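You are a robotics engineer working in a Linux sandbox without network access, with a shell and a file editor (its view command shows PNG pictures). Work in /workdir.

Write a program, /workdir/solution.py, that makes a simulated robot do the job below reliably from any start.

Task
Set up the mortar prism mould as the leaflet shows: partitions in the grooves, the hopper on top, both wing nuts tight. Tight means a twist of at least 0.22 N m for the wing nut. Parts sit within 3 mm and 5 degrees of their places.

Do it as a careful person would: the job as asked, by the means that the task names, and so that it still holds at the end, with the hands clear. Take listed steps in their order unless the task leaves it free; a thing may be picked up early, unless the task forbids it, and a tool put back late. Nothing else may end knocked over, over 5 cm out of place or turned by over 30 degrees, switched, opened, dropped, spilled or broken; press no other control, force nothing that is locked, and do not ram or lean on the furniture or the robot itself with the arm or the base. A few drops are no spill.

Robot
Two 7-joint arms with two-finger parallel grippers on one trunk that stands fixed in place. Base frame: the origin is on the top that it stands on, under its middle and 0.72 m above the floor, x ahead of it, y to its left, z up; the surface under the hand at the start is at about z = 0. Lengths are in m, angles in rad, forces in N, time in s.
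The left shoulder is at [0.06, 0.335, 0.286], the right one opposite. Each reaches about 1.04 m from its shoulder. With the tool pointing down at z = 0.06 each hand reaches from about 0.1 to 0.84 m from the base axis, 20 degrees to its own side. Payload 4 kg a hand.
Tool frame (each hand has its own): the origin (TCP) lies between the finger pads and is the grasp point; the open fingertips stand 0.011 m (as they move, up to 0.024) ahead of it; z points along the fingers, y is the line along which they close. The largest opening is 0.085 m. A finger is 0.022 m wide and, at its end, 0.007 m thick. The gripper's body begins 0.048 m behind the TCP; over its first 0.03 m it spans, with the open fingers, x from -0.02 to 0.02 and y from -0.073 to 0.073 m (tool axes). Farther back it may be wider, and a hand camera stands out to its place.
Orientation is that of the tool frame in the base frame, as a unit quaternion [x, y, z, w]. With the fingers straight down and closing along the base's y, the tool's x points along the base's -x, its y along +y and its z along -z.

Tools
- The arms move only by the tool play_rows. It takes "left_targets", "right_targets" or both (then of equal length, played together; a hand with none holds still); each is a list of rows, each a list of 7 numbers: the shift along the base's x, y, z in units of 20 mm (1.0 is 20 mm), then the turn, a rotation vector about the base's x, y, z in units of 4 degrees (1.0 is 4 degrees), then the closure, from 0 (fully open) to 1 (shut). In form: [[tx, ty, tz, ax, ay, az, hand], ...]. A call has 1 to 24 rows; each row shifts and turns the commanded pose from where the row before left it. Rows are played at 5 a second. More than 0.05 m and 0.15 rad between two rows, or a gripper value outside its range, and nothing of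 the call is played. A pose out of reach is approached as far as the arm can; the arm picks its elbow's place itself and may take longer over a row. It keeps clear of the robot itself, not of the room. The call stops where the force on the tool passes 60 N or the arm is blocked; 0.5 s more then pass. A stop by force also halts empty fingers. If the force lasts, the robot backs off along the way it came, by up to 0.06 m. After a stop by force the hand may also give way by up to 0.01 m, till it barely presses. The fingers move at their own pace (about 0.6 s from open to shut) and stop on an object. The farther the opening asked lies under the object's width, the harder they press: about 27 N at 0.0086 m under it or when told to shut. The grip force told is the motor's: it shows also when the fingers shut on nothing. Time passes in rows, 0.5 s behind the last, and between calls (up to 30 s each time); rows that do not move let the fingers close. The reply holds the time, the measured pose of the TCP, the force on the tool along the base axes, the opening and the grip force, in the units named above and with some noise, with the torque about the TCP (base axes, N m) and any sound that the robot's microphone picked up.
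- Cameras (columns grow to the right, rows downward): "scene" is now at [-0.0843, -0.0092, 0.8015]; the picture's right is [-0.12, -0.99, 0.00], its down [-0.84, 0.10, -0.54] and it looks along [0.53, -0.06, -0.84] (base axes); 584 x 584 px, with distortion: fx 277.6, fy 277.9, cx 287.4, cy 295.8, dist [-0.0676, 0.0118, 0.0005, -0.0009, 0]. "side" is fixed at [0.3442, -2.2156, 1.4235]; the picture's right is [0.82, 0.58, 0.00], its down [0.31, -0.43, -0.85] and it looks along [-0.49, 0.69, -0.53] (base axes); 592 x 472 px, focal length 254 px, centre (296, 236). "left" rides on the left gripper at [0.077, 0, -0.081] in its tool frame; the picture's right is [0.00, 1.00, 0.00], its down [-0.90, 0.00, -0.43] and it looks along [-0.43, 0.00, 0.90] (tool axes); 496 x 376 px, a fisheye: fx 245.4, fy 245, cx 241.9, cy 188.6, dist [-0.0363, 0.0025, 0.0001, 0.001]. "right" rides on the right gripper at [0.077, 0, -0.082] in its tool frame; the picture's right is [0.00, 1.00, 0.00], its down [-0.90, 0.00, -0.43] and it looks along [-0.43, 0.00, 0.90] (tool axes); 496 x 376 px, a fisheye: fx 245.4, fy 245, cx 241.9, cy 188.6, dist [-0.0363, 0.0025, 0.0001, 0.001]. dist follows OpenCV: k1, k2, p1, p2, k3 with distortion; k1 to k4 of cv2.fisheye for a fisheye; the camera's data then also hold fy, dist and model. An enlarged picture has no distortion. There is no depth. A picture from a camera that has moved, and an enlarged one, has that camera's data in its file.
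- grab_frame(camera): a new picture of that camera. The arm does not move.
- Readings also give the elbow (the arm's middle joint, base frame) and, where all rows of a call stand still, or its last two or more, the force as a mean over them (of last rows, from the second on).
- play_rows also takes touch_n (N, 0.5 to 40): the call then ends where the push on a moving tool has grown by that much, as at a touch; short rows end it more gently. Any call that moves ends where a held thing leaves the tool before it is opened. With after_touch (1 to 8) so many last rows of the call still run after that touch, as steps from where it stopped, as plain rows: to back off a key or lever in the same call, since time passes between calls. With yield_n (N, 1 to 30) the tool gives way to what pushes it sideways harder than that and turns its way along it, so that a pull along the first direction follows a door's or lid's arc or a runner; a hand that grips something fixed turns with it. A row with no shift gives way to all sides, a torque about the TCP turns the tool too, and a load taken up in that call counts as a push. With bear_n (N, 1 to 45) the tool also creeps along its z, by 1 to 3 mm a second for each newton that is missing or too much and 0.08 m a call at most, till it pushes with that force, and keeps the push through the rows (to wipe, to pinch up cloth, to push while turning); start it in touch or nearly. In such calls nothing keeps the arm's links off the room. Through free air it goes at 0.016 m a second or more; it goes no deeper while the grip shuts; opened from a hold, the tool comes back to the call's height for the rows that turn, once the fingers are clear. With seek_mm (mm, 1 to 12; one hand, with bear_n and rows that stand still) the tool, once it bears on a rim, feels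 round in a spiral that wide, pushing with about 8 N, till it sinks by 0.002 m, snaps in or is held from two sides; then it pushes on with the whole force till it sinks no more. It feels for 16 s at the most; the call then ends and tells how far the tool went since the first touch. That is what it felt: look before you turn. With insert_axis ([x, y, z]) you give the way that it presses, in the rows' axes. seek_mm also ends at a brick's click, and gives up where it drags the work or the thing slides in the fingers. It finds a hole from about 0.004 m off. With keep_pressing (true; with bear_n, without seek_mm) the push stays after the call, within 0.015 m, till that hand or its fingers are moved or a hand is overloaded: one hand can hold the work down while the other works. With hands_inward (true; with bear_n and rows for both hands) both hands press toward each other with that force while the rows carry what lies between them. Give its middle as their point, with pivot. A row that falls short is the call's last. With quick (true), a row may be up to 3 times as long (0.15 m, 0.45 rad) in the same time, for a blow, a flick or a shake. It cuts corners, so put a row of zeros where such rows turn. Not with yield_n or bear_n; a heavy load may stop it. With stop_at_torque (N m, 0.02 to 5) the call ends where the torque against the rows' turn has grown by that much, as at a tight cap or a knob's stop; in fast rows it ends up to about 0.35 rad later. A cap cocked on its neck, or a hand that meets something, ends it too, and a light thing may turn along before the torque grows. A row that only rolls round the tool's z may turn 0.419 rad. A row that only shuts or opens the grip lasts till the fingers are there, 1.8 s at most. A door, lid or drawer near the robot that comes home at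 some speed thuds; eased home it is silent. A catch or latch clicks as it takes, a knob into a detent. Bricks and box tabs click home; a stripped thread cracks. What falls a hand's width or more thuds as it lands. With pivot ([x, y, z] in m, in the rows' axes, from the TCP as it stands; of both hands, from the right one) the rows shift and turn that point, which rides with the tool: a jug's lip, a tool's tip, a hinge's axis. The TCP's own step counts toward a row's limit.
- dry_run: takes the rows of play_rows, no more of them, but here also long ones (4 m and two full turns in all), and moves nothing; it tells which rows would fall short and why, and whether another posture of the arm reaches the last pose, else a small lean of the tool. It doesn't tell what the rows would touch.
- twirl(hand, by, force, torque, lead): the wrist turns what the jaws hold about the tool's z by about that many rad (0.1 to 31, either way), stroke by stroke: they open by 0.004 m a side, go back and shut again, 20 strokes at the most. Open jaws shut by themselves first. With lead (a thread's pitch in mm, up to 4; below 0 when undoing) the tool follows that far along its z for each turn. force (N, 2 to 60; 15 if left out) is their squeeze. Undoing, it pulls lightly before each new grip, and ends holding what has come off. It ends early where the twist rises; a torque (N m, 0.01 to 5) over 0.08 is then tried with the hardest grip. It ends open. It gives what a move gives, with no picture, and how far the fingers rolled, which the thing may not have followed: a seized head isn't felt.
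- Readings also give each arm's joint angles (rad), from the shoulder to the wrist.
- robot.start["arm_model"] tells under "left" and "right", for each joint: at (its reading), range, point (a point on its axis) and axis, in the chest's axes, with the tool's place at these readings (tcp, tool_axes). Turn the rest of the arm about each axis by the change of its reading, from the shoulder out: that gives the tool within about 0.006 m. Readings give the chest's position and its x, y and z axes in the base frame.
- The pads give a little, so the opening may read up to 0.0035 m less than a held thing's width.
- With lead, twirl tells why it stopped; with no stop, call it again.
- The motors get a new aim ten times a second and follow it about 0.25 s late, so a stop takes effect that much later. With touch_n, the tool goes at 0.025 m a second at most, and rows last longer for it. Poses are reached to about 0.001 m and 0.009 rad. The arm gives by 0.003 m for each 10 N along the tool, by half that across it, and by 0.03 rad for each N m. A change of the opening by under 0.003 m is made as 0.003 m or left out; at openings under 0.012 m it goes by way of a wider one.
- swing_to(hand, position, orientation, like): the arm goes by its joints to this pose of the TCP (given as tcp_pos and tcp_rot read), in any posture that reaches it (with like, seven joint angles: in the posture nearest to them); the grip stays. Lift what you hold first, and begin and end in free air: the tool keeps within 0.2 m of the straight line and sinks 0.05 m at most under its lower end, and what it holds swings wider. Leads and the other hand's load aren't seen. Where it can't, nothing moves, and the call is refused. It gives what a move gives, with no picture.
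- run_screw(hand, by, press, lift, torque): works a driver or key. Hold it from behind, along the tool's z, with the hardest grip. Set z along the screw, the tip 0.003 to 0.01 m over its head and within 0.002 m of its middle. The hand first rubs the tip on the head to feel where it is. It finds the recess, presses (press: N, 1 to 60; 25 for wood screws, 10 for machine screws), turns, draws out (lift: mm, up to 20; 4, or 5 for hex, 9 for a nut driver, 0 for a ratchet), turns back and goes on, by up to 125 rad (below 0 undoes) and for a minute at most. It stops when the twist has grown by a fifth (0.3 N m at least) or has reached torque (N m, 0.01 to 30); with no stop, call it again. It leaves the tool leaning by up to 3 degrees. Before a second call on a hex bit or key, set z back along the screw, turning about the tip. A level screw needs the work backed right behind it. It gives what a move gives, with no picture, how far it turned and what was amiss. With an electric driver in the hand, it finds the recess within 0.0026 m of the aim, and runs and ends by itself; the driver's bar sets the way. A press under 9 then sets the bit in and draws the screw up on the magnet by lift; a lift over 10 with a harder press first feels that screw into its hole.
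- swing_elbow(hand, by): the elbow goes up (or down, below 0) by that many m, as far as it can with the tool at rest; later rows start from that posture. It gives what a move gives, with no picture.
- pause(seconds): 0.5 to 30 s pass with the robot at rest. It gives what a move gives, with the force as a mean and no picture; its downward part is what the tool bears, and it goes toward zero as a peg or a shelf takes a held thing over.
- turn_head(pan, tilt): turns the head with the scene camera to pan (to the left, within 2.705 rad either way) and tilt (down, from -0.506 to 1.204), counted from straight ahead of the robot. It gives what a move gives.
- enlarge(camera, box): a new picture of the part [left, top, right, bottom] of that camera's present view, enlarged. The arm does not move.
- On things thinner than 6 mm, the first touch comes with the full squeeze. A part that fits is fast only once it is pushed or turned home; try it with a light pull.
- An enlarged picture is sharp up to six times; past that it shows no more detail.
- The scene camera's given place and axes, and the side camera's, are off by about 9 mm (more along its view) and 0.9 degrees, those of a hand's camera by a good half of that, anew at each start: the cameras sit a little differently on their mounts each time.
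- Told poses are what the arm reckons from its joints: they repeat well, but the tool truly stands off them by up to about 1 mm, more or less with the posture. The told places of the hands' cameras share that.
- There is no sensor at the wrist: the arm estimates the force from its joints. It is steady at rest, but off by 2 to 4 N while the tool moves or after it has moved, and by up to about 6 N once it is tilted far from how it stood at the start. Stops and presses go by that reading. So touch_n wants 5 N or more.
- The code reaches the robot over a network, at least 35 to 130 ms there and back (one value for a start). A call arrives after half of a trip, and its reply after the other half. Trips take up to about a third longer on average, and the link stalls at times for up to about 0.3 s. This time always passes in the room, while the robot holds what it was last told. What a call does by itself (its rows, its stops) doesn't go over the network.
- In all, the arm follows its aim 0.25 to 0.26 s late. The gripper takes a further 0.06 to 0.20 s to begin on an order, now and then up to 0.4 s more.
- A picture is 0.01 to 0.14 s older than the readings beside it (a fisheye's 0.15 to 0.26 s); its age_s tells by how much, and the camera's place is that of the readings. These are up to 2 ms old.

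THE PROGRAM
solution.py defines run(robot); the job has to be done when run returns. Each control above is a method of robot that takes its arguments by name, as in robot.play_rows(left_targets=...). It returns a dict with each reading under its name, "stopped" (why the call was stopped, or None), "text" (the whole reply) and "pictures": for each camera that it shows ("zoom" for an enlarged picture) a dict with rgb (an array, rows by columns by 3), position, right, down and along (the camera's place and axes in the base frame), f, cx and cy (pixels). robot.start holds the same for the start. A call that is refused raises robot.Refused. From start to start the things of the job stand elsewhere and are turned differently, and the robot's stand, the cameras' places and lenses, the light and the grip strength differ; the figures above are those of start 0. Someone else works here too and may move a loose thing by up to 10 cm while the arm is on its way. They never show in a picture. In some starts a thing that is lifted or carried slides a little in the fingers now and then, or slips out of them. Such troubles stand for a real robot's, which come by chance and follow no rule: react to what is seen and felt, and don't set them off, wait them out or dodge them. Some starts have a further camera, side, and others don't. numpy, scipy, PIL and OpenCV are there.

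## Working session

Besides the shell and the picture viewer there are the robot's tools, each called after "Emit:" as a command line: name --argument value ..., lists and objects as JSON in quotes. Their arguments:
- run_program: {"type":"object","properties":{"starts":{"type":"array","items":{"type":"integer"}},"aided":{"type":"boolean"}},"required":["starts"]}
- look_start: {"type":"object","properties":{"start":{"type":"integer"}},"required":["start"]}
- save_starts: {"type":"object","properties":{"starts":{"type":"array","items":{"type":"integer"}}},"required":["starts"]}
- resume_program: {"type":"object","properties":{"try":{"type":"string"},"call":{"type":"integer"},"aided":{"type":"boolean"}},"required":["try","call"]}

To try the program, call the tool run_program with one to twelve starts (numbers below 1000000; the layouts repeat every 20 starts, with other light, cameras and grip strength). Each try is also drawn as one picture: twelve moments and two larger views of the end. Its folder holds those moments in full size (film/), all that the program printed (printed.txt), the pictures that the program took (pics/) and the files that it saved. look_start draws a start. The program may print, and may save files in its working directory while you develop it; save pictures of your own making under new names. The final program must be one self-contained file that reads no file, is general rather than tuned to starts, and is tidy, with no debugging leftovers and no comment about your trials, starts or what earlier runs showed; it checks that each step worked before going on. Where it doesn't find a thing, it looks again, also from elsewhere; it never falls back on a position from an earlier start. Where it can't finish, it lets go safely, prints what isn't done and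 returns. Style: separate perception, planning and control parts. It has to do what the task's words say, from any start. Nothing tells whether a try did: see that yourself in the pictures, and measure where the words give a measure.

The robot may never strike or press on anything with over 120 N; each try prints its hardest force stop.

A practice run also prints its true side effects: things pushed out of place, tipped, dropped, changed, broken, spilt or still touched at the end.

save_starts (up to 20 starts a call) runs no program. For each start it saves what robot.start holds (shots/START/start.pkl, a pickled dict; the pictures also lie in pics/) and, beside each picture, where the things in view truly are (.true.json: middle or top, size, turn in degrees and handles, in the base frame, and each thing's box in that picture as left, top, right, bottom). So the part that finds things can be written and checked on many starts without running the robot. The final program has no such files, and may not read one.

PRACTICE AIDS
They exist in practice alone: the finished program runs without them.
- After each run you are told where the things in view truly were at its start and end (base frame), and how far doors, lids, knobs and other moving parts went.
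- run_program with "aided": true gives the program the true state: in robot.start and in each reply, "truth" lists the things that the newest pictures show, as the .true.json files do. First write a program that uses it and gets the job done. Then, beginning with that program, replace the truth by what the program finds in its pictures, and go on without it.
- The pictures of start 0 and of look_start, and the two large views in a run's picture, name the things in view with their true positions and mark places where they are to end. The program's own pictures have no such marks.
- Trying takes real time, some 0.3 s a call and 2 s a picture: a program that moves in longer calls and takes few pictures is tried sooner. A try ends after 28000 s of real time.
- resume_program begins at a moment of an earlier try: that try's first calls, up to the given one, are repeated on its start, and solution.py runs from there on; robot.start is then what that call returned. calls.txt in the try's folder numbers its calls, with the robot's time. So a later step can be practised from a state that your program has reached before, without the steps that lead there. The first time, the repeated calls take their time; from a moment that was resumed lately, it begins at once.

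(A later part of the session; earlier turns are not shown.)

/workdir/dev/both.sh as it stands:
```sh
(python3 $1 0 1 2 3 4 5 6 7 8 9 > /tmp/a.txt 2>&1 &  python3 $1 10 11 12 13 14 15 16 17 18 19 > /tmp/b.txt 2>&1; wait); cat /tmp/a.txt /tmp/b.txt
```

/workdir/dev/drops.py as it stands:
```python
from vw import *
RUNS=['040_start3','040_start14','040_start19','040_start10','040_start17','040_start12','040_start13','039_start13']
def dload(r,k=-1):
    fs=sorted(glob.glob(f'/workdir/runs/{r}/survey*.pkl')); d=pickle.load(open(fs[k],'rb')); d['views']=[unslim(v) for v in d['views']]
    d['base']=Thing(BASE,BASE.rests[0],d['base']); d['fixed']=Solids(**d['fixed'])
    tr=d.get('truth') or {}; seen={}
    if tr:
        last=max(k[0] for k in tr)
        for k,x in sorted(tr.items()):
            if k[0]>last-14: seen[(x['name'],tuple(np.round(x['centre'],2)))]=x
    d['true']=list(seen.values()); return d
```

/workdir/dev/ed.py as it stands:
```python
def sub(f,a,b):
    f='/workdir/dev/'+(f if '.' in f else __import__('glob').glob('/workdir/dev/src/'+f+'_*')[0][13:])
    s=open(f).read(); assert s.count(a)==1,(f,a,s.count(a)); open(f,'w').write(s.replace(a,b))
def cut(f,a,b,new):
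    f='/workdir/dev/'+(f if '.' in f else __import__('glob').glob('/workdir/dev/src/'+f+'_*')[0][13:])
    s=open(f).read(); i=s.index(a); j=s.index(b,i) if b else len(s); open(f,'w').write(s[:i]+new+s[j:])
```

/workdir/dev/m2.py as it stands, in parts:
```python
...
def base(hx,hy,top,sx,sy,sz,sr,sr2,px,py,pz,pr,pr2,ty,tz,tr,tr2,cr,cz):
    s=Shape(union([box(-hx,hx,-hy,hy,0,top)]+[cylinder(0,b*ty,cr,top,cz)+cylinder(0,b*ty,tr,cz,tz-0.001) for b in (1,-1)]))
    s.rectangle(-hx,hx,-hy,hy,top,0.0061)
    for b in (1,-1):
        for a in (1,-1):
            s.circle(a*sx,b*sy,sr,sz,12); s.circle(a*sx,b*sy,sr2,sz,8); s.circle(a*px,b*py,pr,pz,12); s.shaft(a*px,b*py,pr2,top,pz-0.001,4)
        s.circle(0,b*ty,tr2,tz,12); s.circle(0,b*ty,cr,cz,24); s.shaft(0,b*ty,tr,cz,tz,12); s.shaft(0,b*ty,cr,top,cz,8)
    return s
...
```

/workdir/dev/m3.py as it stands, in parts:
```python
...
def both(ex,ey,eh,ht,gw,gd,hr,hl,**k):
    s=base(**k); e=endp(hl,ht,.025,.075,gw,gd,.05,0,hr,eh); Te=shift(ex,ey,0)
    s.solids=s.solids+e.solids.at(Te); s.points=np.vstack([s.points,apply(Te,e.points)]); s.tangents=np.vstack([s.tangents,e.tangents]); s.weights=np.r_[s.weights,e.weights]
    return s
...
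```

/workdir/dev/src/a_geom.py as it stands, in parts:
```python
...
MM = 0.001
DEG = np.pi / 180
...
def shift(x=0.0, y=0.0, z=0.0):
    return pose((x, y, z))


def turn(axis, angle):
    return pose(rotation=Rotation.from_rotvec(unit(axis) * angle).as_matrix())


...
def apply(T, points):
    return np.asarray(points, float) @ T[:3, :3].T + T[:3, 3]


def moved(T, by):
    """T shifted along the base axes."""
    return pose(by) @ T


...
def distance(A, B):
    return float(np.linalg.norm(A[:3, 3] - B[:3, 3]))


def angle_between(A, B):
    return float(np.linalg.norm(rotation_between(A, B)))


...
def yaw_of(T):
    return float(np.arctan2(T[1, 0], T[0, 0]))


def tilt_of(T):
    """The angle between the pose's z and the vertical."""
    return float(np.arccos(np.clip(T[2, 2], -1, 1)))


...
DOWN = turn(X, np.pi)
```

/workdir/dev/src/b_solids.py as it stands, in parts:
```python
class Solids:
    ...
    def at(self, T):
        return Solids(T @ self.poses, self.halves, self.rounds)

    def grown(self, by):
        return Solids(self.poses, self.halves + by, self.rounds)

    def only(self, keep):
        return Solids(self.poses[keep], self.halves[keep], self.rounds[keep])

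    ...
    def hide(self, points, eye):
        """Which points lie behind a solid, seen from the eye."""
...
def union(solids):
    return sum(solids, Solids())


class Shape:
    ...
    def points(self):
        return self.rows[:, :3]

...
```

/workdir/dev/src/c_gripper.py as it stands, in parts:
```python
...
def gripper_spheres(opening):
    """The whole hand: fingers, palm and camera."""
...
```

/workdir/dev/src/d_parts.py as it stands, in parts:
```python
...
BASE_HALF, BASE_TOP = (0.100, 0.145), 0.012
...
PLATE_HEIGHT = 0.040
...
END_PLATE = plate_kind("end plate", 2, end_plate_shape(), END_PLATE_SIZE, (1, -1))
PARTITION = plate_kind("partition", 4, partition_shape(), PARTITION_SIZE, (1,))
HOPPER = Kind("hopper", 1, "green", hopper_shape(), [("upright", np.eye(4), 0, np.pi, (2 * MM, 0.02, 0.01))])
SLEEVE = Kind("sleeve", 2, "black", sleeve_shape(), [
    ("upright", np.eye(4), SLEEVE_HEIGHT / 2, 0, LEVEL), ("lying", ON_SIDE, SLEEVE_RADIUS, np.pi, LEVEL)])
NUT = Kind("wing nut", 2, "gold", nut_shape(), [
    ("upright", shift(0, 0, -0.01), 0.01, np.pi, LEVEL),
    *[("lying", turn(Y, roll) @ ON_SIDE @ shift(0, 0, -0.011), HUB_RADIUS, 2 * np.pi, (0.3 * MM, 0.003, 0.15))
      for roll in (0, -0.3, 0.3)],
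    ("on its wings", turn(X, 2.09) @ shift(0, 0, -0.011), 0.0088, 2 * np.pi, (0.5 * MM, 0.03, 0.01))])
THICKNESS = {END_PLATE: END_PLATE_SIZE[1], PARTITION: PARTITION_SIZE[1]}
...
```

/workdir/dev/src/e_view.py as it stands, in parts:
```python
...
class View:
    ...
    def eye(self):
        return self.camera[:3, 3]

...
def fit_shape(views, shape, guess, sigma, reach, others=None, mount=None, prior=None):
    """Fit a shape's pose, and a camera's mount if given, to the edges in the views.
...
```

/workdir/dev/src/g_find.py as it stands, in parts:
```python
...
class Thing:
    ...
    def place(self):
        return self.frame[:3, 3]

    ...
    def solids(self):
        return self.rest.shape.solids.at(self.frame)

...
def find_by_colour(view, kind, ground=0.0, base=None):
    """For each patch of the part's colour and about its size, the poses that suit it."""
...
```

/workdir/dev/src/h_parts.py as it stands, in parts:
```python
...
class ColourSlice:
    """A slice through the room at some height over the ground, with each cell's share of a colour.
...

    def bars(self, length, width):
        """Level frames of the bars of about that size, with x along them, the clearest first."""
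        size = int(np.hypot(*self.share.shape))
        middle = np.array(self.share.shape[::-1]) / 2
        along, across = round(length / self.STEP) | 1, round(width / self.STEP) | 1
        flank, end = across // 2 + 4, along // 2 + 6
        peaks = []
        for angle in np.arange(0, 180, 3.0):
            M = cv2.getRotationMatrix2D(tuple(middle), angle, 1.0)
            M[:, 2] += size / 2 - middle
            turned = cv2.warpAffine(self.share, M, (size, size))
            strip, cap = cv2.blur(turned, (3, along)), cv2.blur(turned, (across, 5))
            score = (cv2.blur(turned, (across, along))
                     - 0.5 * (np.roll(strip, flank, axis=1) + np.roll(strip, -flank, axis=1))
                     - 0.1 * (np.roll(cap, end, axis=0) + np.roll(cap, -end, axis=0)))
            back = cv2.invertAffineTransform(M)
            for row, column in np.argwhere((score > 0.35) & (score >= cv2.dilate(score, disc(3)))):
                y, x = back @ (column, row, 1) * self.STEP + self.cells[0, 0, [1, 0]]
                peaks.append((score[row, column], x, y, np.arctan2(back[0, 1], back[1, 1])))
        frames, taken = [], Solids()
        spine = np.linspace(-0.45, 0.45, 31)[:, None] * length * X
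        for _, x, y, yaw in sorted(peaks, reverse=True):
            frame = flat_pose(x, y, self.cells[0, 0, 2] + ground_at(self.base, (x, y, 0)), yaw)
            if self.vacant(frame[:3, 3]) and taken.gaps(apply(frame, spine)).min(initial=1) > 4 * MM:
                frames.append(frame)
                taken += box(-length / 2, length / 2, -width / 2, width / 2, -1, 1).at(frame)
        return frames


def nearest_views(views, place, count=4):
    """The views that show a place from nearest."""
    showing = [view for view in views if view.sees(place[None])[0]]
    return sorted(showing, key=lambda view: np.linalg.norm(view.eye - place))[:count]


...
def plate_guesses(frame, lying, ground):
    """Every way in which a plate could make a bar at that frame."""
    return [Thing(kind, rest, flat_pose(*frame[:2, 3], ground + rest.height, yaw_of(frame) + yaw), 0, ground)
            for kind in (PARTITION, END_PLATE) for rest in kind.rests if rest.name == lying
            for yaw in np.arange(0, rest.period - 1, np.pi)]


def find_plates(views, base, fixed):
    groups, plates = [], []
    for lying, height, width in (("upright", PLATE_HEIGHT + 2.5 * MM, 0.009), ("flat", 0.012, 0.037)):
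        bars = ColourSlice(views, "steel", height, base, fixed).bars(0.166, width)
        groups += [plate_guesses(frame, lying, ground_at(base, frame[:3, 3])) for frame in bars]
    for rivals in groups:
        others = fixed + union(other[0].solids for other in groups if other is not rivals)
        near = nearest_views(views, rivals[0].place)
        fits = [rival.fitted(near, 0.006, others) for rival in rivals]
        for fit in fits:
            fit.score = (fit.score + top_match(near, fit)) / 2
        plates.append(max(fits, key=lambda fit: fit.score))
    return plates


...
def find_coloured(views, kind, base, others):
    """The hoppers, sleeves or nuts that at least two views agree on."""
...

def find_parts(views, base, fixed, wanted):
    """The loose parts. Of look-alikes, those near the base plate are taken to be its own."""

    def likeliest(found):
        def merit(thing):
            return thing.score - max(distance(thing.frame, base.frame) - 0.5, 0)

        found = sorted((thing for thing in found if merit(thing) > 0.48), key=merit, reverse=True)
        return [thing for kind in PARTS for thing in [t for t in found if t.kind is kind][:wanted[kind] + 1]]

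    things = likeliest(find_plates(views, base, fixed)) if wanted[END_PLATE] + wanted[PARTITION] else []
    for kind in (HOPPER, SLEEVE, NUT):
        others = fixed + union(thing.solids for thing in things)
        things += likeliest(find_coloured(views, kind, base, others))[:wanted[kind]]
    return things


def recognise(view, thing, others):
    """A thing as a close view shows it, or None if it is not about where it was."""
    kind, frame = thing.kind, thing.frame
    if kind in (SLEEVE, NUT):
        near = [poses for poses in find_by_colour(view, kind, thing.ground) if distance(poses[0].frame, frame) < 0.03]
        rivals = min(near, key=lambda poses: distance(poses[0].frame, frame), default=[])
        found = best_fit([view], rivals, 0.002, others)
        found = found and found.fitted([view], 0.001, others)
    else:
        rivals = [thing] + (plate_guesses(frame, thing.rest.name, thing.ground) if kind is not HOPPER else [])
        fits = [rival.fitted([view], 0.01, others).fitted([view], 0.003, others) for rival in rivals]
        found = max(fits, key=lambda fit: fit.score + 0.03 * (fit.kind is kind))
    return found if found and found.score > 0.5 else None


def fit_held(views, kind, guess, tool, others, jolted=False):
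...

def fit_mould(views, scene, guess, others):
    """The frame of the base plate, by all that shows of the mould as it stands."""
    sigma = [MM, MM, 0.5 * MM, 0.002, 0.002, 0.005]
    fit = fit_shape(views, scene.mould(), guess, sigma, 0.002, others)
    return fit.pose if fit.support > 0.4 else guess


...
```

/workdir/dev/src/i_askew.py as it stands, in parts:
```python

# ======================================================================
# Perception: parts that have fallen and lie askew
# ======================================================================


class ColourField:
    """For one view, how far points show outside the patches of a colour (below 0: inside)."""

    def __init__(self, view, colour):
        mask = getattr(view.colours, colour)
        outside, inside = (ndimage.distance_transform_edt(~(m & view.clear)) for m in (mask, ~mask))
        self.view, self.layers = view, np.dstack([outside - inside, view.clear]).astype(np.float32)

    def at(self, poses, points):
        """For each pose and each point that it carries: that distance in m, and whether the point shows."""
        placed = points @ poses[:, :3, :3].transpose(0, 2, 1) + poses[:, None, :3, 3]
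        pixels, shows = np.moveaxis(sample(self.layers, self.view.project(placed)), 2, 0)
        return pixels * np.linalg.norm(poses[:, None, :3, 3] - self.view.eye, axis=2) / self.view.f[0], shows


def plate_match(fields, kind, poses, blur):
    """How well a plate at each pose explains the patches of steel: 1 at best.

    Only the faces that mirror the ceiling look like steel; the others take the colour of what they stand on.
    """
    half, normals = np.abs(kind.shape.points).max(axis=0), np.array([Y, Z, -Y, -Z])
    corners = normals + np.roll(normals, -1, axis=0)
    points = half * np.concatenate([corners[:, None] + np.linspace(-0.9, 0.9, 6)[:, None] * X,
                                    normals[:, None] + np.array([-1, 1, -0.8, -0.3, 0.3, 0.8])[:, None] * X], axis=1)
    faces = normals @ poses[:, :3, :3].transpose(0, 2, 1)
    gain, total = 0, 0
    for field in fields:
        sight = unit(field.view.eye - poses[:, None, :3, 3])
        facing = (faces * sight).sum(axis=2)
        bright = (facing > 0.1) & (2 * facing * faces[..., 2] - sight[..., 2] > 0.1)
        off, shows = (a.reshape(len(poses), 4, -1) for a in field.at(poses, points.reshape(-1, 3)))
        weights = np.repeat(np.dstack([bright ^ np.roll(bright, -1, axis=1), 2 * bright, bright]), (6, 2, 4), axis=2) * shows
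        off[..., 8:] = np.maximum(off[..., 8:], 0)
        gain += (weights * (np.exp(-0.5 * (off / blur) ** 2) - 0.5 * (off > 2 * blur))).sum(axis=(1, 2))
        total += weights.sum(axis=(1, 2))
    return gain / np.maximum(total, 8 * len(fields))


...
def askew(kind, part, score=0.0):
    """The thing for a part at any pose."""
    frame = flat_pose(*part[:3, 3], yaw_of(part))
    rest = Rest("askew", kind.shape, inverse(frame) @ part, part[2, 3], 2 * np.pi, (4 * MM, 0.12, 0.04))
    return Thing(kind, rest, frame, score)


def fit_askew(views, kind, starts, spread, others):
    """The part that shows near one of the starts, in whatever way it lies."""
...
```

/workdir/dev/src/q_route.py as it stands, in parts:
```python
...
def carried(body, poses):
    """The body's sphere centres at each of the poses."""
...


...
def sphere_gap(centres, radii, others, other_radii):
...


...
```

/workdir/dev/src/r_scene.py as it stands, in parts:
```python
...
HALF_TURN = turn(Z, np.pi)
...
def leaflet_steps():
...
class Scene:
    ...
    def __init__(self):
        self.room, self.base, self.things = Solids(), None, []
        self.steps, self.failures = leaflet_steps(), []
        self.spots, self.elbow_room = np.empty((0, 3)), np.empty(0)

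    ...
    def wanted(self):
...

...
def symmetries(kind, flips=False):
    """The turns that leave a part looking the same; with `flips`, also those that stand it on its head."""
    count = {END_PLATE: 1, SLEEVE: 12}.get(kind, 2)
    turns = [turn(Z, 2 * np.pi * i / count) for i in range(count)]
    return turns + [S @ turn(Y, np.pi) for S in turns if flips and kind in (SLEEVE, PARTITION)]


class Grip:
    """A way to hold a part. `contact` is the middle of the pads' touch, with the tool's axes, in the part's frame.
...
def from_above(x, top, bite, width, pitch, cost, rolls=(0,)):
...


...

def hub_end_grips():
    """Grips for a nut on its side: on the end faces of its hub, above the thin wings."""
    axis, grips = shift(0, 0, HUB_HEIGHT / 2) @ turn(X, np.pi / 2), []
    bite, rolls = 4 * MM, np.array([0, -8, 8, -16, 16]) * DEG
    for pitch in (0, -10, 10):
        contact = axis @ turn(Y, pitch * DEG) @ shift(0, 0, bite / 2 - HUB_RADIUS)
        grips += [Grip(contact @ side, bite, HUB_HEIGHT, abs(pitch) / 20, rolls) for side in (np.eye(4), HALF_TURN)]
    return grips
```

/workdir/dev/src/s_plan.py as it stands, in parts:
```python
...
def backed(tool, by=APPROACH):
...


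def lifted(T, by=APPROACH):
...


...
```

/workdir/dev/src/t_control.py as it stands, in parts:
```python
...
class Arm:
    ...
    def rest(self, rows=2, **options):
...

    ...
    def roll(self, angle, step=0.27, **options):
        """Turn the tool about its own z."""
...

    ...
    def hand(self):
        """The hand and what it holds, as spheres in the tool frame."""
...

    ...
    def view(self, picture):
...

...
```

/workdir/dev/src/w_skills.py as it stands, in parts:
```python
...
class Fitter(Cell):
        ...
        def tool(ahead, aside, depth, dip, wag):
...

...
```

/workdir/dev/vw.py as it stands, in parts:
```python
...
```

```bash
cd /workdir/dev; export OMP_NUM_THREADS=1; cat > /tmp/e.py <<'EOF'
from ed import *
sub('i','weights = np.repeat(np.dstack([bright ^ np.roll(bright, -1, axis=1), 2 * bright, bright]), (6, 2, 4), axis=2) * shows','weights = np.repeat(np.dstack([bright ^ np.roll(bright, -1, axis=1), 3 * bright, bright]), (6, 2, 4), axis=2) * shows')
open('src/i_askew.py','a').write('''

def overlaps(thing, things):
    """Whether the thing takes up the room of one of the others."""
    gaps = union(other.solids for other in things).gaps(apply(thing.pose, thing.kind.spheres.centres))
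    return (gaps.min(axis=0, initial=1) < 0).mean() > 0.2


def find_fallen_plates(views, base, fixed, sure):
    """Plates in any attitude, other than the sure ones."""
    found = []
    for height in (0.012, 0.03, 0.05, 0.08):
        others = fixed + union(plate.solids for plate in sure + [plate for plate in found if plate.score > SURE])
        for frame in ColourSlice(views, "steel", height, base, others.grown(3 * MM)).bars(0.166, 0.028, 0.3):
            if distance(frame, base.frame) < 0.55:
                starts = [lifted(frame, -0.006) @ turn(X, roll) for roll in np.arange(8) * np.pi / 8]
                near = nearest_views(views, frame[:3, 3], 5)
                found += [fit_askew(near, kind, starts, [0.012, 0.012, 0.012, 0.15, 0.12, 0.1], others) for kind in THICKNESS]
    return found


def find_plates(views, base, fixed, count):
    """The plates that stand or lie level and, while there are too few of them, those that lie askew."""
    level = find_level_plates(views, base, fixed)
    sure = [plate for plate in level if plate.score > SURE]
    fallen = find_fallen_plates(views, base, fixed, sure) if len(sure) < count else []
    plates = []
    for plate in sorted(level + fallen, key=lambda plate: -plate.score - 0.05 * (plate in level)):
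        if not overlaps(plate, plates):
            plates.append(plate)
    return plates
''')
sub('i','class ColourField:','SURE = 0.7\n\n\nclass ColourField:')
sub('i','''# ======================================================================


SURE''','''# ======================================================================

SURE''')
sub('h','def find_plates(views, base, fixed):','def find_level_plates(views, base, fixed):')
sub('h','def bars(self, length, width):','def bars(self, length, width, least=0.35):')
sub('h','(score > 0.35)','(score > least)')
sub('h','''    things = likeliest(find_plates(views, base, fixed)) if wanted[END_PLATE] + wanted[PARTITION] else []''','''    plates = wanted[END_PLATE] + wanted[PARTITION]
    things = likeliest(find_plates(views, base, fixed, plates)) if plates else []''')
EOF
python3 - < /tmp/e.py; cat > t11.py <<'EOF'
from drops import *
def att(T): return 'y%.0f p%.0f r%.0f'%(yaw_of(T)/DEG,np.arcsin(T[2,0])/DEG,np.arctan2(T[2,1],T[2,2])/DEG)
for i in map(int,sys.argv[1:]):
  if i%10<8 and (i%2==i//10):
    r=RUNS[i%10]; d=dload(r); t0=time.time(); tr=[x for x in d['true'] if 'plate' in x['name']]
    ps=find_plates(d['views'],d['base'],d['fixed'],6); print('==',r,'%.0fs'%(time.time()-t0)); used=[]
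    for p in ps:
        if p.score-max(distance(p.frame,d['base'].frame)-.5,0)<.45: continue
        x=min(tr,key=lambda x:np.linalg.norm(x['centre']-p.place),default=None); e=(p.place-x['centre'])*1e3 if x else np.ones(3)*99
        ok=np.abs(e).max()<10; used+=[x]*int(ok)
        if ok and p.rest.name=='upright' and not x.get('tilt') and p.kind.name in x['name'] and np.abs(e).max()<4: continue
        print('  ',p.kind.name[0],p.rest.name,p.place.round(3),att(p.pose),'s%.2f'%p.score,(e.round(),x['name'][0],x.get('tilt')) if ok else 'BAD')
    print('   miss',[(x['name'][0],x['centre'],x.get('tilt')) for x in tr if x not in used and not(x['centre'][2]==.032 and not x.get('tilt'))])
EOF
time bash both.sh t11.py
```

```text
== 040_start3 56s
   p flat [0.229 0.119 0.02 ] y-162 p-9 r95 s0.83 (array([-0., -0.,  1.]), 'p', 87)
   e askew [ 0.489 -0.088  0.044] y90 p-0 r-133 s0.63 BAD
   e askew [ 0.273 -0.054  0.047] y178 p12 r-32 s0.58 BAD
   e askew [ 0.292 -0.521  0.103] y-179 p-0 r-22 s0.56 BAD
   e askew [ 0.498 -0.105  0.067] y88 p-6 r-111 s0.49 BAD
   e askew [0.503 0.055 0.042] y-93 p3 r-14 s0.49 BAD
   e askew [ 0.401 -0.538  0.064] y-2 p-2 r10 s0.47 BAD
   p askew [ 0.215 -0.555  0.019] y0 p-0 r24 s0.46 BAD
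   p askew [ 0.43  -0.555  0.018] y1 p0 r17 s0.45 BAD
   miss [('g', [0.327, 0.033, 0.086], 40)]
== 040_start19 63s
   p flat [0.197 0.219 0.004] y-88 p-1 r89 s0.87 (array([ 0.,  1., -1.]), 'p', 90)
   e flat [0.322 0.164 0.017] y-177 p1 r88 s0.80 (array([ 1.,  1., -2.]), 'g', 90)
   e askew [0.417 0.298 0.026] y52 p-5 r-4 s0.80 (array([ 0.,  1., -2.]), 'g', 6)
   p askew [0.544 0.231 0.042] y-98 p9 r134 s0.69 BAD
   e askew [0.55  0.251 0.036] y-83 p-7 r133 s0.68 BAD
   p askew [ 0.478 -0.417  0.015] y-1 p-2 r18 s0.62 BAD
   p askew [ 0.505 -0.415  0.085] y-180 p1 r113 s0.61 BAD
   e askew [0.549 0.014 0.039] y94 p3 r-133 s0.60 BAD
   e askew [ 0.401 -0.375  0.103] y-0 p-1 r-32 s0.58 BAD
   e askew [0.478 0.247 0.116] y91 p-4 r6 s0.55 BAD
   p askew [0.315 0.16  0.032] y-179 p-4 r92 s0.53 BAD
   p askew [0.543 0.246 0.07 ] y-91 p6 r47 s0.52 BAD
   p askew [ 0.482 -0.411  0.029] y-174 p-11 r75 s0.50 BAD
   e askew [0.715 0.469 0.043] y83 p-4 r-148 s0.49 BAD
   e askew [ 0.359 -0.341  0.188] y-174 p-6 r-98 s0.49 BAD
   p askew [ 0.48  -0.355  0.021] y2 p5 r15 s0.49 BAD
   e askew [0.307 0.159 0.047] y2 p1 r-49 s0.48 BAD
   e askew [ 0.429 -0.342  0.103] y176 p9 r-134 s0.47 BAD
   miss []
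== 040_start17 56s
   e flat [0.334 0.014 0.02 ] y-0 p-2 r-82 s0.82 (array([ 1., -0.,  1.]), 'g', 90)
   p flat [0.3  0.27 0.02] y-1 p-0 r98 s0.74 (array([ 0., -0.,  1.]), 'p', 82)
   p flat [0.315 0.183 0.018] y-53 p-5 r90 s0.68 (array([-1.,  0., -1.]), 'p', 91)
   e askew [0.546 0.148 0.04 ] y85 p-4 r-134 s0.72 BAD
   e flat [0.328 0.055 0.024] y-1 p1 r76 s0.64 (array([-1., -2., -4.]), 'g', 60)
   p askew [0.329 0.011 0.042] y0 p-2 r108 s0.62 BAD
   e askew [0.511 0.04  0.072] y84 p-5 r-150 s0.60 BAD
   p askew [0.328 0.013 0.034] y1 p-3 r110 s0.59 BAD
   e askew [ 0.491 -0.493  0.097] y180 p-1 r-133 s0.58 BAD
   p askew [0.32  0.049 0.041] y-3 p7 r83 s0.56 BAD
   e askew [ 0.399 -0.566  0.097] y-3 p-2 r-32 s0.53 BAD
   p askew [ 0.469 -0.566  0.028] y10 p17 r150 s0.51 BAD
   p askew [0.3   0.274 0.012] y-2 p2 r117 s0.51 (array([ 0.,  4., -7.]), 'p', 82)
   p askew [ 0.313 -0.549  0.042] y15 p24 r148 s0.50 BAD
   e askew [ 0.544 -0.033  0.032] y88 p-1 r-112 s0.50 BAD
   p askew [ 0.483 -0.555  0.036] y-3 p-4 r14 s0.49 BAD
   p askew [ 0.48  -0.502  0.023] y-1 p-2 r117 s0.48 BAD
   p askew [ 0.315 -0.512  0.01 ] y0 p-1 r133 s0.48 BAD
   p askew [ 0.357 -0.485  0.05 ] y-166 p-16 r-22 s0.46 BAD
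   miss []
== 040_start13 38s
   p flat [0.392 0.123 0.019] y-19 p-0 r92 s0.82 (array([ 1., -0., -0.]), 'p', 90)
   p askew [0.097 0.082 0.102] y-74 p9 r29 s0.69 BAD
   p askew [0.54  0.006 0.072] y-91 p7 r113 s0.69 BAD
   e askew [ 0.536 -0.057  0.046] y92 p0 r-134 s0.66 BAD
   e askew [0.01  0.144 0.054] y85 p2 r-31 s0.66 BAD
   p askew [0.048 0.142 0.074] y-85 p3 r36 s0.64 BAD
   p askew [ 0.543 -0.086  0.03 ] y-88 p0 r97 s0.62 BAD
   p askew [0.545 0.034 0.06 ] y-91 p7 r114 s0.60 BAD
   e askew [0.087 0.106 0.082] y91 p-1 r-120 s0.58 BAD
   p askew [0.391 0.124 0.011] y-19 p-3 r85 s0.55 (array([ 0.,  1., -8.]), 'p', 90)
   p askew [0.549 0.087 0.032] y-88 p-5 r163 s0.51 BAD
   p askew [ 0.477 -0.618  0.014] y-2 p-3 r18 s0.51 BAD
   e askew [ 0.335 -0.523  0.098] y-179 p-2 r-19 s0.49 BAD
   p askew [ 0.353 -0.588  0.082] y15 p27 r148 s0.49 BAD
   p askew [ 0.328 -0.527  0.054] y2 p10 r14 s0.47 BAD
   e askew [ 0.447 -0.544  0.11 ] y-179 p-2 r-28 s0.46 BAD
   e askew [ 0.36  -0.574  0.064] y4 p14 r18 s0.46 BAD
   p askew [0.648 0.247 0.046] y-115 p14 r15 s0.46 BAD
   miss []
== 040_start14 55s
   p askew [0.175 0.029 0.002] y-83 p-0 r89 s0.79 (array([-1., -0., -3.]), 'p', 90)
   p askew [0.172 0.35  0.02 ] y-96 p3 r-3 s0.69 (array([ 2., -0., -0.]), 'p', 0)
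   e askew [ 0.394 -0.47   0.126] y175 p9 r-122 s0.67 BAD
   e askew [ 0.544 -0.045  0.036] y91 p1 r-130 s0.65 BAD
   p askew [0.626 0.292 0.019] y-172 p6 r95 s0.62 BAD
   p askew [ 0.527 -0.09   0.055] y-63 p-26 r137 s0.62 BAD
   e askew [ 0.535 -0.017  0.046] y91 p1 r-130 s0.59 BAD
   p askew [ 0.397 -0.471  0.109] y-1 p-4 r151 s0.58 BAD
   p askew [0.161 0.35  0.031] y-97 p1 r128 s0.56 BAD
   p askew [ 0.479 -0.515  0.017] y-0 p-2 r19 s0.54 BAD
   e askew [ 0.481 -0.509  0.043] y5 p7 r-29 s0.53 BAD
   e askew [0.554 0.179 0.031] y91 p-0 r25 s0.53 BAD
   p askew [0.179 0.028 0.01 ] y-81 p2 r99 s0.52 (array([ 3., -1.,  5.]), 'p', 90)
   e askew [0.538 0.206 0.047] y101 p10 r-152 s0.50 BAD
   p askew [0.07  0.026 0.048] y-136 p1 r99 s0.48 BAD
   e askew [ 0.049 -0.002  0.033] y-137 p-1 r109 s0.47 BAD
   e askew [ 0.269 -0.498  0.051] y169 p20 r-110 s0.46 BAD
   miss []
== 040_start10 55s
   p askew [0.323 0.182 0.032] y-26 p-0 r3 s0.70 (array([ 0., -1., -2.]), 'p', 0)
   p askew [ 0.398 -0.567  0.118] y175 p9 r29 s0.65 BAD
   p askew [ 0.276 -0.077  0.077] y-92 p2 r51 s0.63 BAD
   p askew [ 0.542 -0.145  0.037] y-64 p-24 r103 s0.59 BAD
   p flat [ 0.275 -0.074  0.033] y-89 p-2 r93 s0.53 (array([ 0.,  2., -6.]), 'p', 90)
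   p askew [ 0.316 -0.107  0.11 ] y-89 p-28 r29 s0.55 BAD
   p askew [ 0.468 -0.607  0.032] y-168 p-21 r12 s0.53 BAD
   e askew [ 0.397 -0.583  0.089] y-179 p-0 r28 s0.53 BAD
   p askew [0.677 0.211 0.017] y-1 p-4 r11 s0.52 BAD
   e askew [ 0.386 -0.594  0.081] y-3 p-6 r-116 s0.51 BAD
   e askew [0.032 0.01  0.025] y-48 p-0 r104 s0.51 BAD
   e askew [ 0.32  -0.078  0.079] y-93 p-0 r-4 s0.50 BAD
   e askew [ 0.302 -0.09   0.068] y-94 p-2 r146 s0.48 BAD
   e askew [ 0.537 -0.002  0.084] y-99 p2 r9 s0.46 BAD
   p askew [ 0.534 -0.146  0.055] y-83 p-7 r146 s0.46 BAD
   miss [('p', [0.322, -0.09, 0.041], 102)]
== 040_start12 49s
   p upright [0.445 0.36  0.012] y-87 p-0 r-6 s0.80 (array([-1.,  2., -8.]), 'p', 0)
   p upright [0.337 0.295 0.023] y1 p-0 r-4 s0.77 (array([-1.,  4., -2.]), 'p', 19)
   e askew [0.556 0.012 0.074] y92 p7 r-103 s0.77 BAD
   e flat [0.335 0.202 0.021] y-45 p-1 r-87 s0.72 (array([-1., -2., -0.]), 'g', 88)
   p askew [0.326 0.51  0.02 ] y-163 p-0 r136 s0.67 BAD
   p askew [ 0.506 -0.508  0.11 ] y-178 p-3 r113 s0.53 BAD
   p askew [0.461 0.358 0.018] y-88 p3 r45 s0.52 BAD
   e askew [0.08  0.007 0.099] y94 p-2 r-25 s0.50 BAD
   miss []
== 039_start13 44s
   p upright [0.339 0.185 0.023] y-0 p-0 r-0 s0.87 BAD
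   p upright [0.34  0.318 0.022] y0 p-0 r3 s0.86 BAD
   p upright [0.339 0.229 0.023] y-0 p-0 r0 s0.85 BAD
   p upright [0.421 0.357 0.015] y-9 p0 r-1 s0.75 BAD
   e askew [0.387 0.062 0.017] y180 p-0 r-45 s0.63 BAD
   e askew [ 0.537 -0.101  0.05 ] y91 p-1 r-128 s0.61 BAD
   p askew [0.422 0.371 0.019] y-9 p-1 r40 s0.58 BAD
   p askew [ 0.046 -0.481  0.099] y-101 p-8 r37 s0.55 BAD
   p askew [0.549 0.101 0.038] y-88 p-0 r162 s0.45 BAD
   miss []
real	3m34.218s
user	6m47.684s
sys	0m1.975s
```

```bash
cd /workdir/dev; export OMP_NUM_THREADS=1; cat > /tmp/e.py <<'EOF'
from ed import *
cut('i','def overlaps(thing',None,'''def unexplained(views, points, solids):
    """The share of the lines of sight through the points that meet none of the solids on their way to the bench."""
    eyes = [view.eye for view in views]
    return np.mean([~solids.hide(eye + (points - eye) * eye[2] / (eye[2] - points[:, 2:]), eye) for eye in eyes])


def find_fallen_plates(views, base, fixed, sure, mishaps):
    """Plates in any attitude, other than the sure ones, near the places of the mishaps."""
    found, spine = [], np.linspace(-0.07, 0.07, 8)[:, None] * X
    for height in (0.012, 0.03, 0.05, 0.08):
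        others = fixed + union(plate.solids for plate in sure + [plate for plate in found if plate.score > SURE])
        pale = above_base(others, base).grown(5 * MM)
        for frame in ColourSlice(views, "steel", height, base, others).bars(0.166, 0.028, 0.3):
            near = nearest_views(views, frame[:3, 3], 6)
            if (np.linalg.norm((mishaps - frame[:3, 3])[:, :2], axis=1).min() < FALL_REACH
                    and unexplained(near, apply(frame, spine), pale) > 0.2):
                starts = [lifted(frame, -0.006) @ turn(X, roll) for roll in np.arange(8) * np.pi / 8]
                found += [fit_askew(near, kind, starts, [0.012, 0.012, 0.012, 0.15, 0.12, 0.1], others) for kind in THICKNESS]
    return found


def above_base(solids, base):
    return solids.only(solids.gaps(base.place[None] + BASE_TOP / 2 * Z)[:, 0] > 0)


def find_plates(views, base, fixed, count, mishaps):
    """The plates that stand or lie level and, where there are too few of them after a mishap, those that lie askew."""
    level = find_level_plates(views, base, fixed)
    sure = [plate for plate in level if plate.score > SURE]
    fallen = find_fallen_plates(views, base, fixed, sure, np.array(mishaps)) if mishaps and len(sure) < count else []
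    plates = []
    for plate in sorted(level + fallen, key=lambda plate: -plate.score - 0.05 * (plate in level)):
        others = above_base(fixed, base) + union(other.solids for other in plates)
        middles = apply(plate.pose, plate.kind.spheres.centres)
        if ((others.gaps(middles).min(axis=0) < 0).mean() < 0.2 and (plate in level or borne(plate, others)
                and unexplained(nearest_views(views, plate.place, 6), middles, others.grown(3 * MM)) > 0.15)):
            plates.append(plate)
    return plates


def borne(thing, others):
    """Whether something can bear the thing: the bench, low clutter or one of the other solids."""
    return thing.points[:, 2].min() < 0.02 or others.gaps(thing.points).min() < 4 * MM
''')
sub('i','SURE = 0.7\n','SURE, FALL_REACH = 0.7, 0.22\n')
sub('h','def find_parts(views, base, fixed, wanted):','def find_parts(views, base, fixed, wanted, mishaps):')
sub('h','find_plates(views, base, fixed, plates))','find_plates(views, base, fixed, plates, mishaps))')
sub('t11.py',"d['fixed'],6)","d['fixed'],6,[d['base'].place,d['base'].place+(0,.25,0)])")
sub('t11.py',"'p%.0f'","'p%.0f'") if 0 else None
EOF
python3 - < /tmp/e.py; time bash both.sh t11.py
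```

```text
== 040_start3 14s
   p flat [0.229 0.119 0.02 ] y-162 p-9 r95 s0.83 (array([-0., -0.,  1.]), 'p', 87)
   miss [('g', [0.327, 0.033, 0.086], 40)]
== 040_start19 30s
   p flat [0.197 0.219 0.004] y-88 p-1 r89 s0.87 (array([ 0.,  1., -1.]), 'p', 90)
   e flat [0.322 0.164 0.017] y-177 p1 r88 s0.80 (array([ 1.,  1., -2.]), 'g', 90)
   e askew [0.417 0.298 0.026] y-128 p4 r-176 s0.78 (array([-0.,  1., -2.]), 'g', 6)
   miss []
== 040_start17 36s
   e flat [0.334 0.014 0.02 ] y-0 p-2 r-82 s0.82 (array([ 1., -0.,  1.]), 'g', 90)
   p flat [0.3  0.27 0.02] y-1 p-0 r98 s0.74 (array([ 0., -0.,  1.]), 'p', 82)
   p flat [0.315 0.183 0.018] y-53 p-5 r90 s0.68 (array([-1.,  0., -1.]), 'p', 91)
   e flat [0.328 0.055 0.024] y-1 p1 r76 s0.64 (array([-1., -2., -4.]), 'g', 60)
   miss []
== 040_start13 15s
   p flat [0.392 0.123 0.019] y-19 p-0 r92 s0.82 (array([ 1., -0., -0.]), 'p', 90)
   miss []
== 040_start14 24s
   p askew [0.175 0.029 0.001] y-83 p0 r88 s0.76 (array([-1., -0., -4.]), 'p', 90)
   p askew [0.172 0.35  0.02 ] y-96 p3 r-3 s0.69 (array([ 2., -0., -0.]), 'p', 0)
   miss []
== 040_start10 28s
   p askew [0.324 0.185 0.031] y-27 p0 r6 s0.68 (array([ 1.,  2., -3.]), 'p', 0)
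   p flat [ 0.275 -0.074  0.033] y-89 p-2 r93 s0.53 (array([ 0.,  2., -6.]), 'p', 90)
   p askew [ 0.276 -0.078  0.077] y-88 p5 r52 s0.53 BAD
   p askew [ 0.321 -0.108  0.078] y-91 p-13 r32 s0.49 BAD
   p askew [ 0.268 -0.101  0.1  ] y-93 p0 r29 s0.46 BAD
   miss [('p', [0.322, -0.09, 0.041], 102)]
== 040_start12 15s
   p upright [0.445 0.36  0.012] y-87 p-0 r-6 s0.80 (array([-1.,  2., -8.]), 'p', 0)
   p upright [0.337 0.295 0.023] y1 p-0 r-4 s0.77 (array([-1.,  4., -2.]), 'p', 19)
   e flat [0.335 0.202 0.021] y-45 p-1 r-87 s0.72 (array([-1., -2., -0.]), 'g', 88)
   miss []
== 039_start13 19s
   p upright [0.339 0.185 0.023] y-0 p-0 r-0 s0.87 BAD
   p upright [0.34  0.318 0.022] y0 p-0 r3 s0.86 BAD
   p upright [0.339 0.229 0.023] y-0 p-0 r0 s0.85 BAD
   p upright [0.421 0.357 0.015] y-9 p0 r-1 s0.75 BAD
   e askew [0.386 0.062 0.017] y179 p0 r-44 s0.66 BAD
   miss []
real	1m36.359s
user	2m58.068s
sys	0m2.316s
```

```bash
cd /workdir/dev; export OMP_NUM_THREADS=1; cat > /tmp/e.py <<'EOF'
from ed import *
# --- perception
sub('i','''            plates.append(plate)
    return plates
''','''            plates.append(plate)
    return [askew(plate.kind, plate.pose, plate.score) if propped(plate) else plate for plate in plates]


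def propped(plate):
    """Whether a plate that was fitted as lying flat rests on something other than the ground."""
    return plate.rest.name == "flat" and (plate.place[2] > plate.ground + plate.rest.height + 3 * MM or tilt_of(plate.frame) > 0.08)


def find_fallen_hopper(views, others):
    """The hopper in any attitude and at any height, or None."""
    sightings = [(poses[0], view.eye) for view in views for poses in find_by_colour(view, HOPPER)]
    sightings = sorted(sightings, key=lambda sighting: -sighting[0].score)[:3]
    starts = [moved(thing.frame, (eye - thing.place) * height / eye[2]) for thing, eye in sightings for height in (0.01, 0.05, 0.09)]
    if starts:
        return fit_askew(nearest_views(views, starts[0][:3, 3], 6), HOPPER, starts, [0.02, 0.02, 0.02, 0.25, 0.2, 0.15], others)
    return None
''')
sub('h','''        things += likeliest(find_coloured(views, kind, base, others))[:wanted[kind]]
''','''        found = find_coloured(views, kind, base, others) if wanted[kind] else []
        if kind is HOPPER and wanted[kind] and mishaps and all(thing.score < SURE for thing in found):
            found += filter(None, [find_fallen_hopper(views, others)])
        things += likeliest(found)[:wanted[kind]]
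''')
sub('h','''        rivals = [thing] + (plate_guesses(frame, thing.rest.name, thing.ground) if kind is not HOPPER else [])
''','''        rivals = [thing]
        if kind is not HOPPER and thing.rest.name == "askew":
            rivals = [askew(PARTITION, thing.pose), askew(END_PLATE, thing.pose), askew(END_PLATE, thing.pose @ turn(Z, np.pi))]
        elif kind is not HOPPER:
            rivals += plate_guesses(frame, thing.rest.name, thing.ground)
''')
sub('h','''def fit_mould(''','''def fit_offered(view, kind, guess, others):
    """The fit of a plate that the other hand holds out by its edges; it may have slid or rolled there."""
    sigma = [5 * MM, 4 * MM, 3 * MM, 0.15, 0.03, 0.06]
    starts = [lifted(guess, -sunk * MM) @ turn(X, roll * DEG) for sunk in (0, 5) for roll in (0, -15, 15, -30, 30)]
    fits = [fit_shape([view], kind.shape, start, sigma, 0.004, others, prior=guess) for start in starts]
    return max(fits, key=lambda fit: fit.support - 0.2 * angle_between(fit.pose, guess))


def fit_mould(''')
# --- scene
sub('r','''        self.steps, self.failures = leaflet_steps(), []''','''        self.steps, self.failures, self.mishaps = leaflet_steps(), [], []''')
sub('r','if flips and kind in (SLEEVE, PARTITION)]','if flips and kind not in (HOPPER, NUT)]')
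sub('r','''def hub_end_grips():''','''def edge_grips(kind):
    """Grips for a plate that lies on a face: across its whole width, with the tool rolled against it if need be."""
    half_thick, half_wide, grips = THICKNESS[kind] / 2, PLATE_HEIGHT / 2, []
    for x, pitch, roll, bite, face in itertools.product(
            (0.012, 0, 0.024, -0.02), np.array([0, -12, 12]) * DEG, np.array([0, -6, 6, -15, 15, -28, 28]) * DEG,
            (2 * half_thick - 1.5 * MM, 6 * MM, 4 * MM), (np.eye(4), HALF_TURN)[:1 + (kind is END_PLATE)]):
        sine, cosine = abs(np.sin(roll)), np.cos(roll)
        contact = (face @ turn(X, -np.pi / 2) @ shift(x) @ DOWN @ turn(X, roll) @ turn(Y, pitch)
                   @ shift(0, 0, half_wide * sine - half_thick * cosine + bite / 2))
        cost = 60 * abs(x - 0.01) + 4 * abs(pitch) + 6 * abs(roll) + 500 * (2 * half_thick - bite)
        grips.append(Grip(contact, bite, 2 * (half_wide * cosine + half_thick * sine), cost))
    return grips


def taking_grips(kind):
    """Grips on the faces of a plate that the other hand holds out, off its middle to make room for both."""
    return [from_above(x, PLATE_HEIGHT / 2, 0.018, THICKNESS[kind], pitch * DEG, 120 * abs(x))
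            for x in np.arange(-0.04, 0.041, 0.005) for pitch in (0, -12, 12, -25, 25)]


def hub_end_grips():''')
EOF
python3 - < /tmp/e.py; cat > /tmp/x.py <<'EOF'
from dv import *
for kind in (PARTITION,END_PLATE):
  for g in sorted(edge_grips(kind),key=lambda g:g.cost)[:400:1]:
    if abs(g.contact[2,2])>.01 or abs(g.contact[0,2])>.01 or g.bite<.008 or g.contact[1,2]>0: continue
    giver=(gripper_spheres(.04)+gripper_spheres(.052)).at(g.tool); best=[]
    for t in taking_grips(kind):
        for S in (np.eye(4),HALF_TURN):
            T=S@t.tool; hand=gripper_spheres(THICKNESS[kind]+.018)+gripper_spheres(THICKNESS[kind])
            gap=sphere_gap(carried(hand,[T,backed(T,.02),backed(T,.04)]),hand.radii,giver.centres,giver.radii).min()
            if gap>.006: best.append((round(t.cost,1),round(gap*1e3),round(T[0,3]*1e3),round(np.arcsin(T[0,2])/DEG),int(np.sign(T[0,0]))))
    print(kind.name,'giver x',g.tool[0,3],'cam',g.tool[0,0],sorted(best)[:7])
EOF
python3 - < /tmp/x.py
```

```text
partition giver x 0.012 cam 1.0 [(np.float64(2.6), 8, -22, 25, -1), (np.float64(2.6), 8, -22, 25, 1), (np.float64(2.8), 11, -23, 12, -1), (np.float64(2.8), 11, -23, 12, 1), (np.float64(3.0), 10, -25, 0, -1), (np.float64(3.0), 10, -25, 0, 1), (np.float64(3.2), 12, -27, 25, -1)]
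partition giver x 0.0 cam 1.0 [(np.float64(3.8), 6, -32, 25, -1), (np.float64(3.8), 6, -32, 25, 1), (np.float64(3.8), 6, 32, -25, -1), (np.float64(3.8), 6, 32, -25, 1), (np.float64(4.0), 9, -33, 12, -1), (np.float64(4.0), 9, -33, 12, 1), (np.float64(4.0), 9, 33, -12, -1)]
partition giver x 0.024 cam 1.0 [(np.float64(1.0), 8, -8, 12, -1), (np.float64(1.0), 8, -8, 12, 1), (np.float64(1.2), 7, -10, 0, -1), (np.float64(1.2), 7, -10, 0, 1), (np.float64(1.4), 10, -12, 25, -1), (np.float64(1.4), 10, -12, 25, 1), (np.float64(1.6), 13, -13, 12, -1)]
partition giver x -0.02 cam 1.0 [(np.float64(1.4), 6, 12, -25, -1), (np.float64(1.4), 6, 12, -25, 1), (np.float64(1.6), 9, 13, -12, -1), (np.float64(1.6), 9, 13, -12, 1), (np.float64(1.8), 8, 15, 0, -1), (np.float64(1.8), 8, 15, 0, 1), (np.float64(2.0), 10, 17, -25, -1)]
end plate giver x 0.012 cam 1.0 [(np.float64(2.6), 8, -22, 25, -1), (np.float64(2.6), 8, -22, 25, 1), (np.float64(2.8), 9, -23, 12, -1), (np.float64(2.8), 9, -23, 12, 1), (np.float64(3.0), 10, -25, 0, -1), (np.float64(3.0), 10, -25, 0, 1), (np.float64(3.2), 12, -27, 25, -1)]
end plate giver x 0.0 cam 1.0 [(np.float64(3.8), 6, -32, 25, -1), (np.float64(3.8), 6, -32, 25, 1), (np.float64(3.8), 6, 32, -25, -1), (np.float64(3.8), 6, 32, -25, 1), (np.float64(4.0), 8, -33, 12, -1), (np.float64(4.0), 8, -33, 12, 1), (np.float64(4.0), 8, 33, -12, -1)]
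end plate giver x 0.024 cam 1.0 [(np.float64(1.0), 7, -8, 12, -1), (np.float64(1.0), 7, -8, 12, 1), (np.float64(1.2), 7, -10, 0, -1), (np.float64(1.2), 7, -10, 0, 1), (np.float64(1.4), 10, -12, 25, -1), (np.float64(1.4), 10, -12, 25, 1), (np.float64(1.6), 11, -13, 12, -1)]
end plate giver x -0.02 cam 1.0 [(np.float64(1.4), 6, 12, -25, -1), (np.float64(1.4), 6, 12, -25, 1), (np.float64(1.6), 8, 13, -12, -1), (np.float64(1.6), 8, 13, -12, 1), (np.float64(1.8), 8, 15, 0, -1), (np.float64(1.8), 8, 15, 0, 1), (np.float64(2.0), 10, 17, -25, -1)]
```

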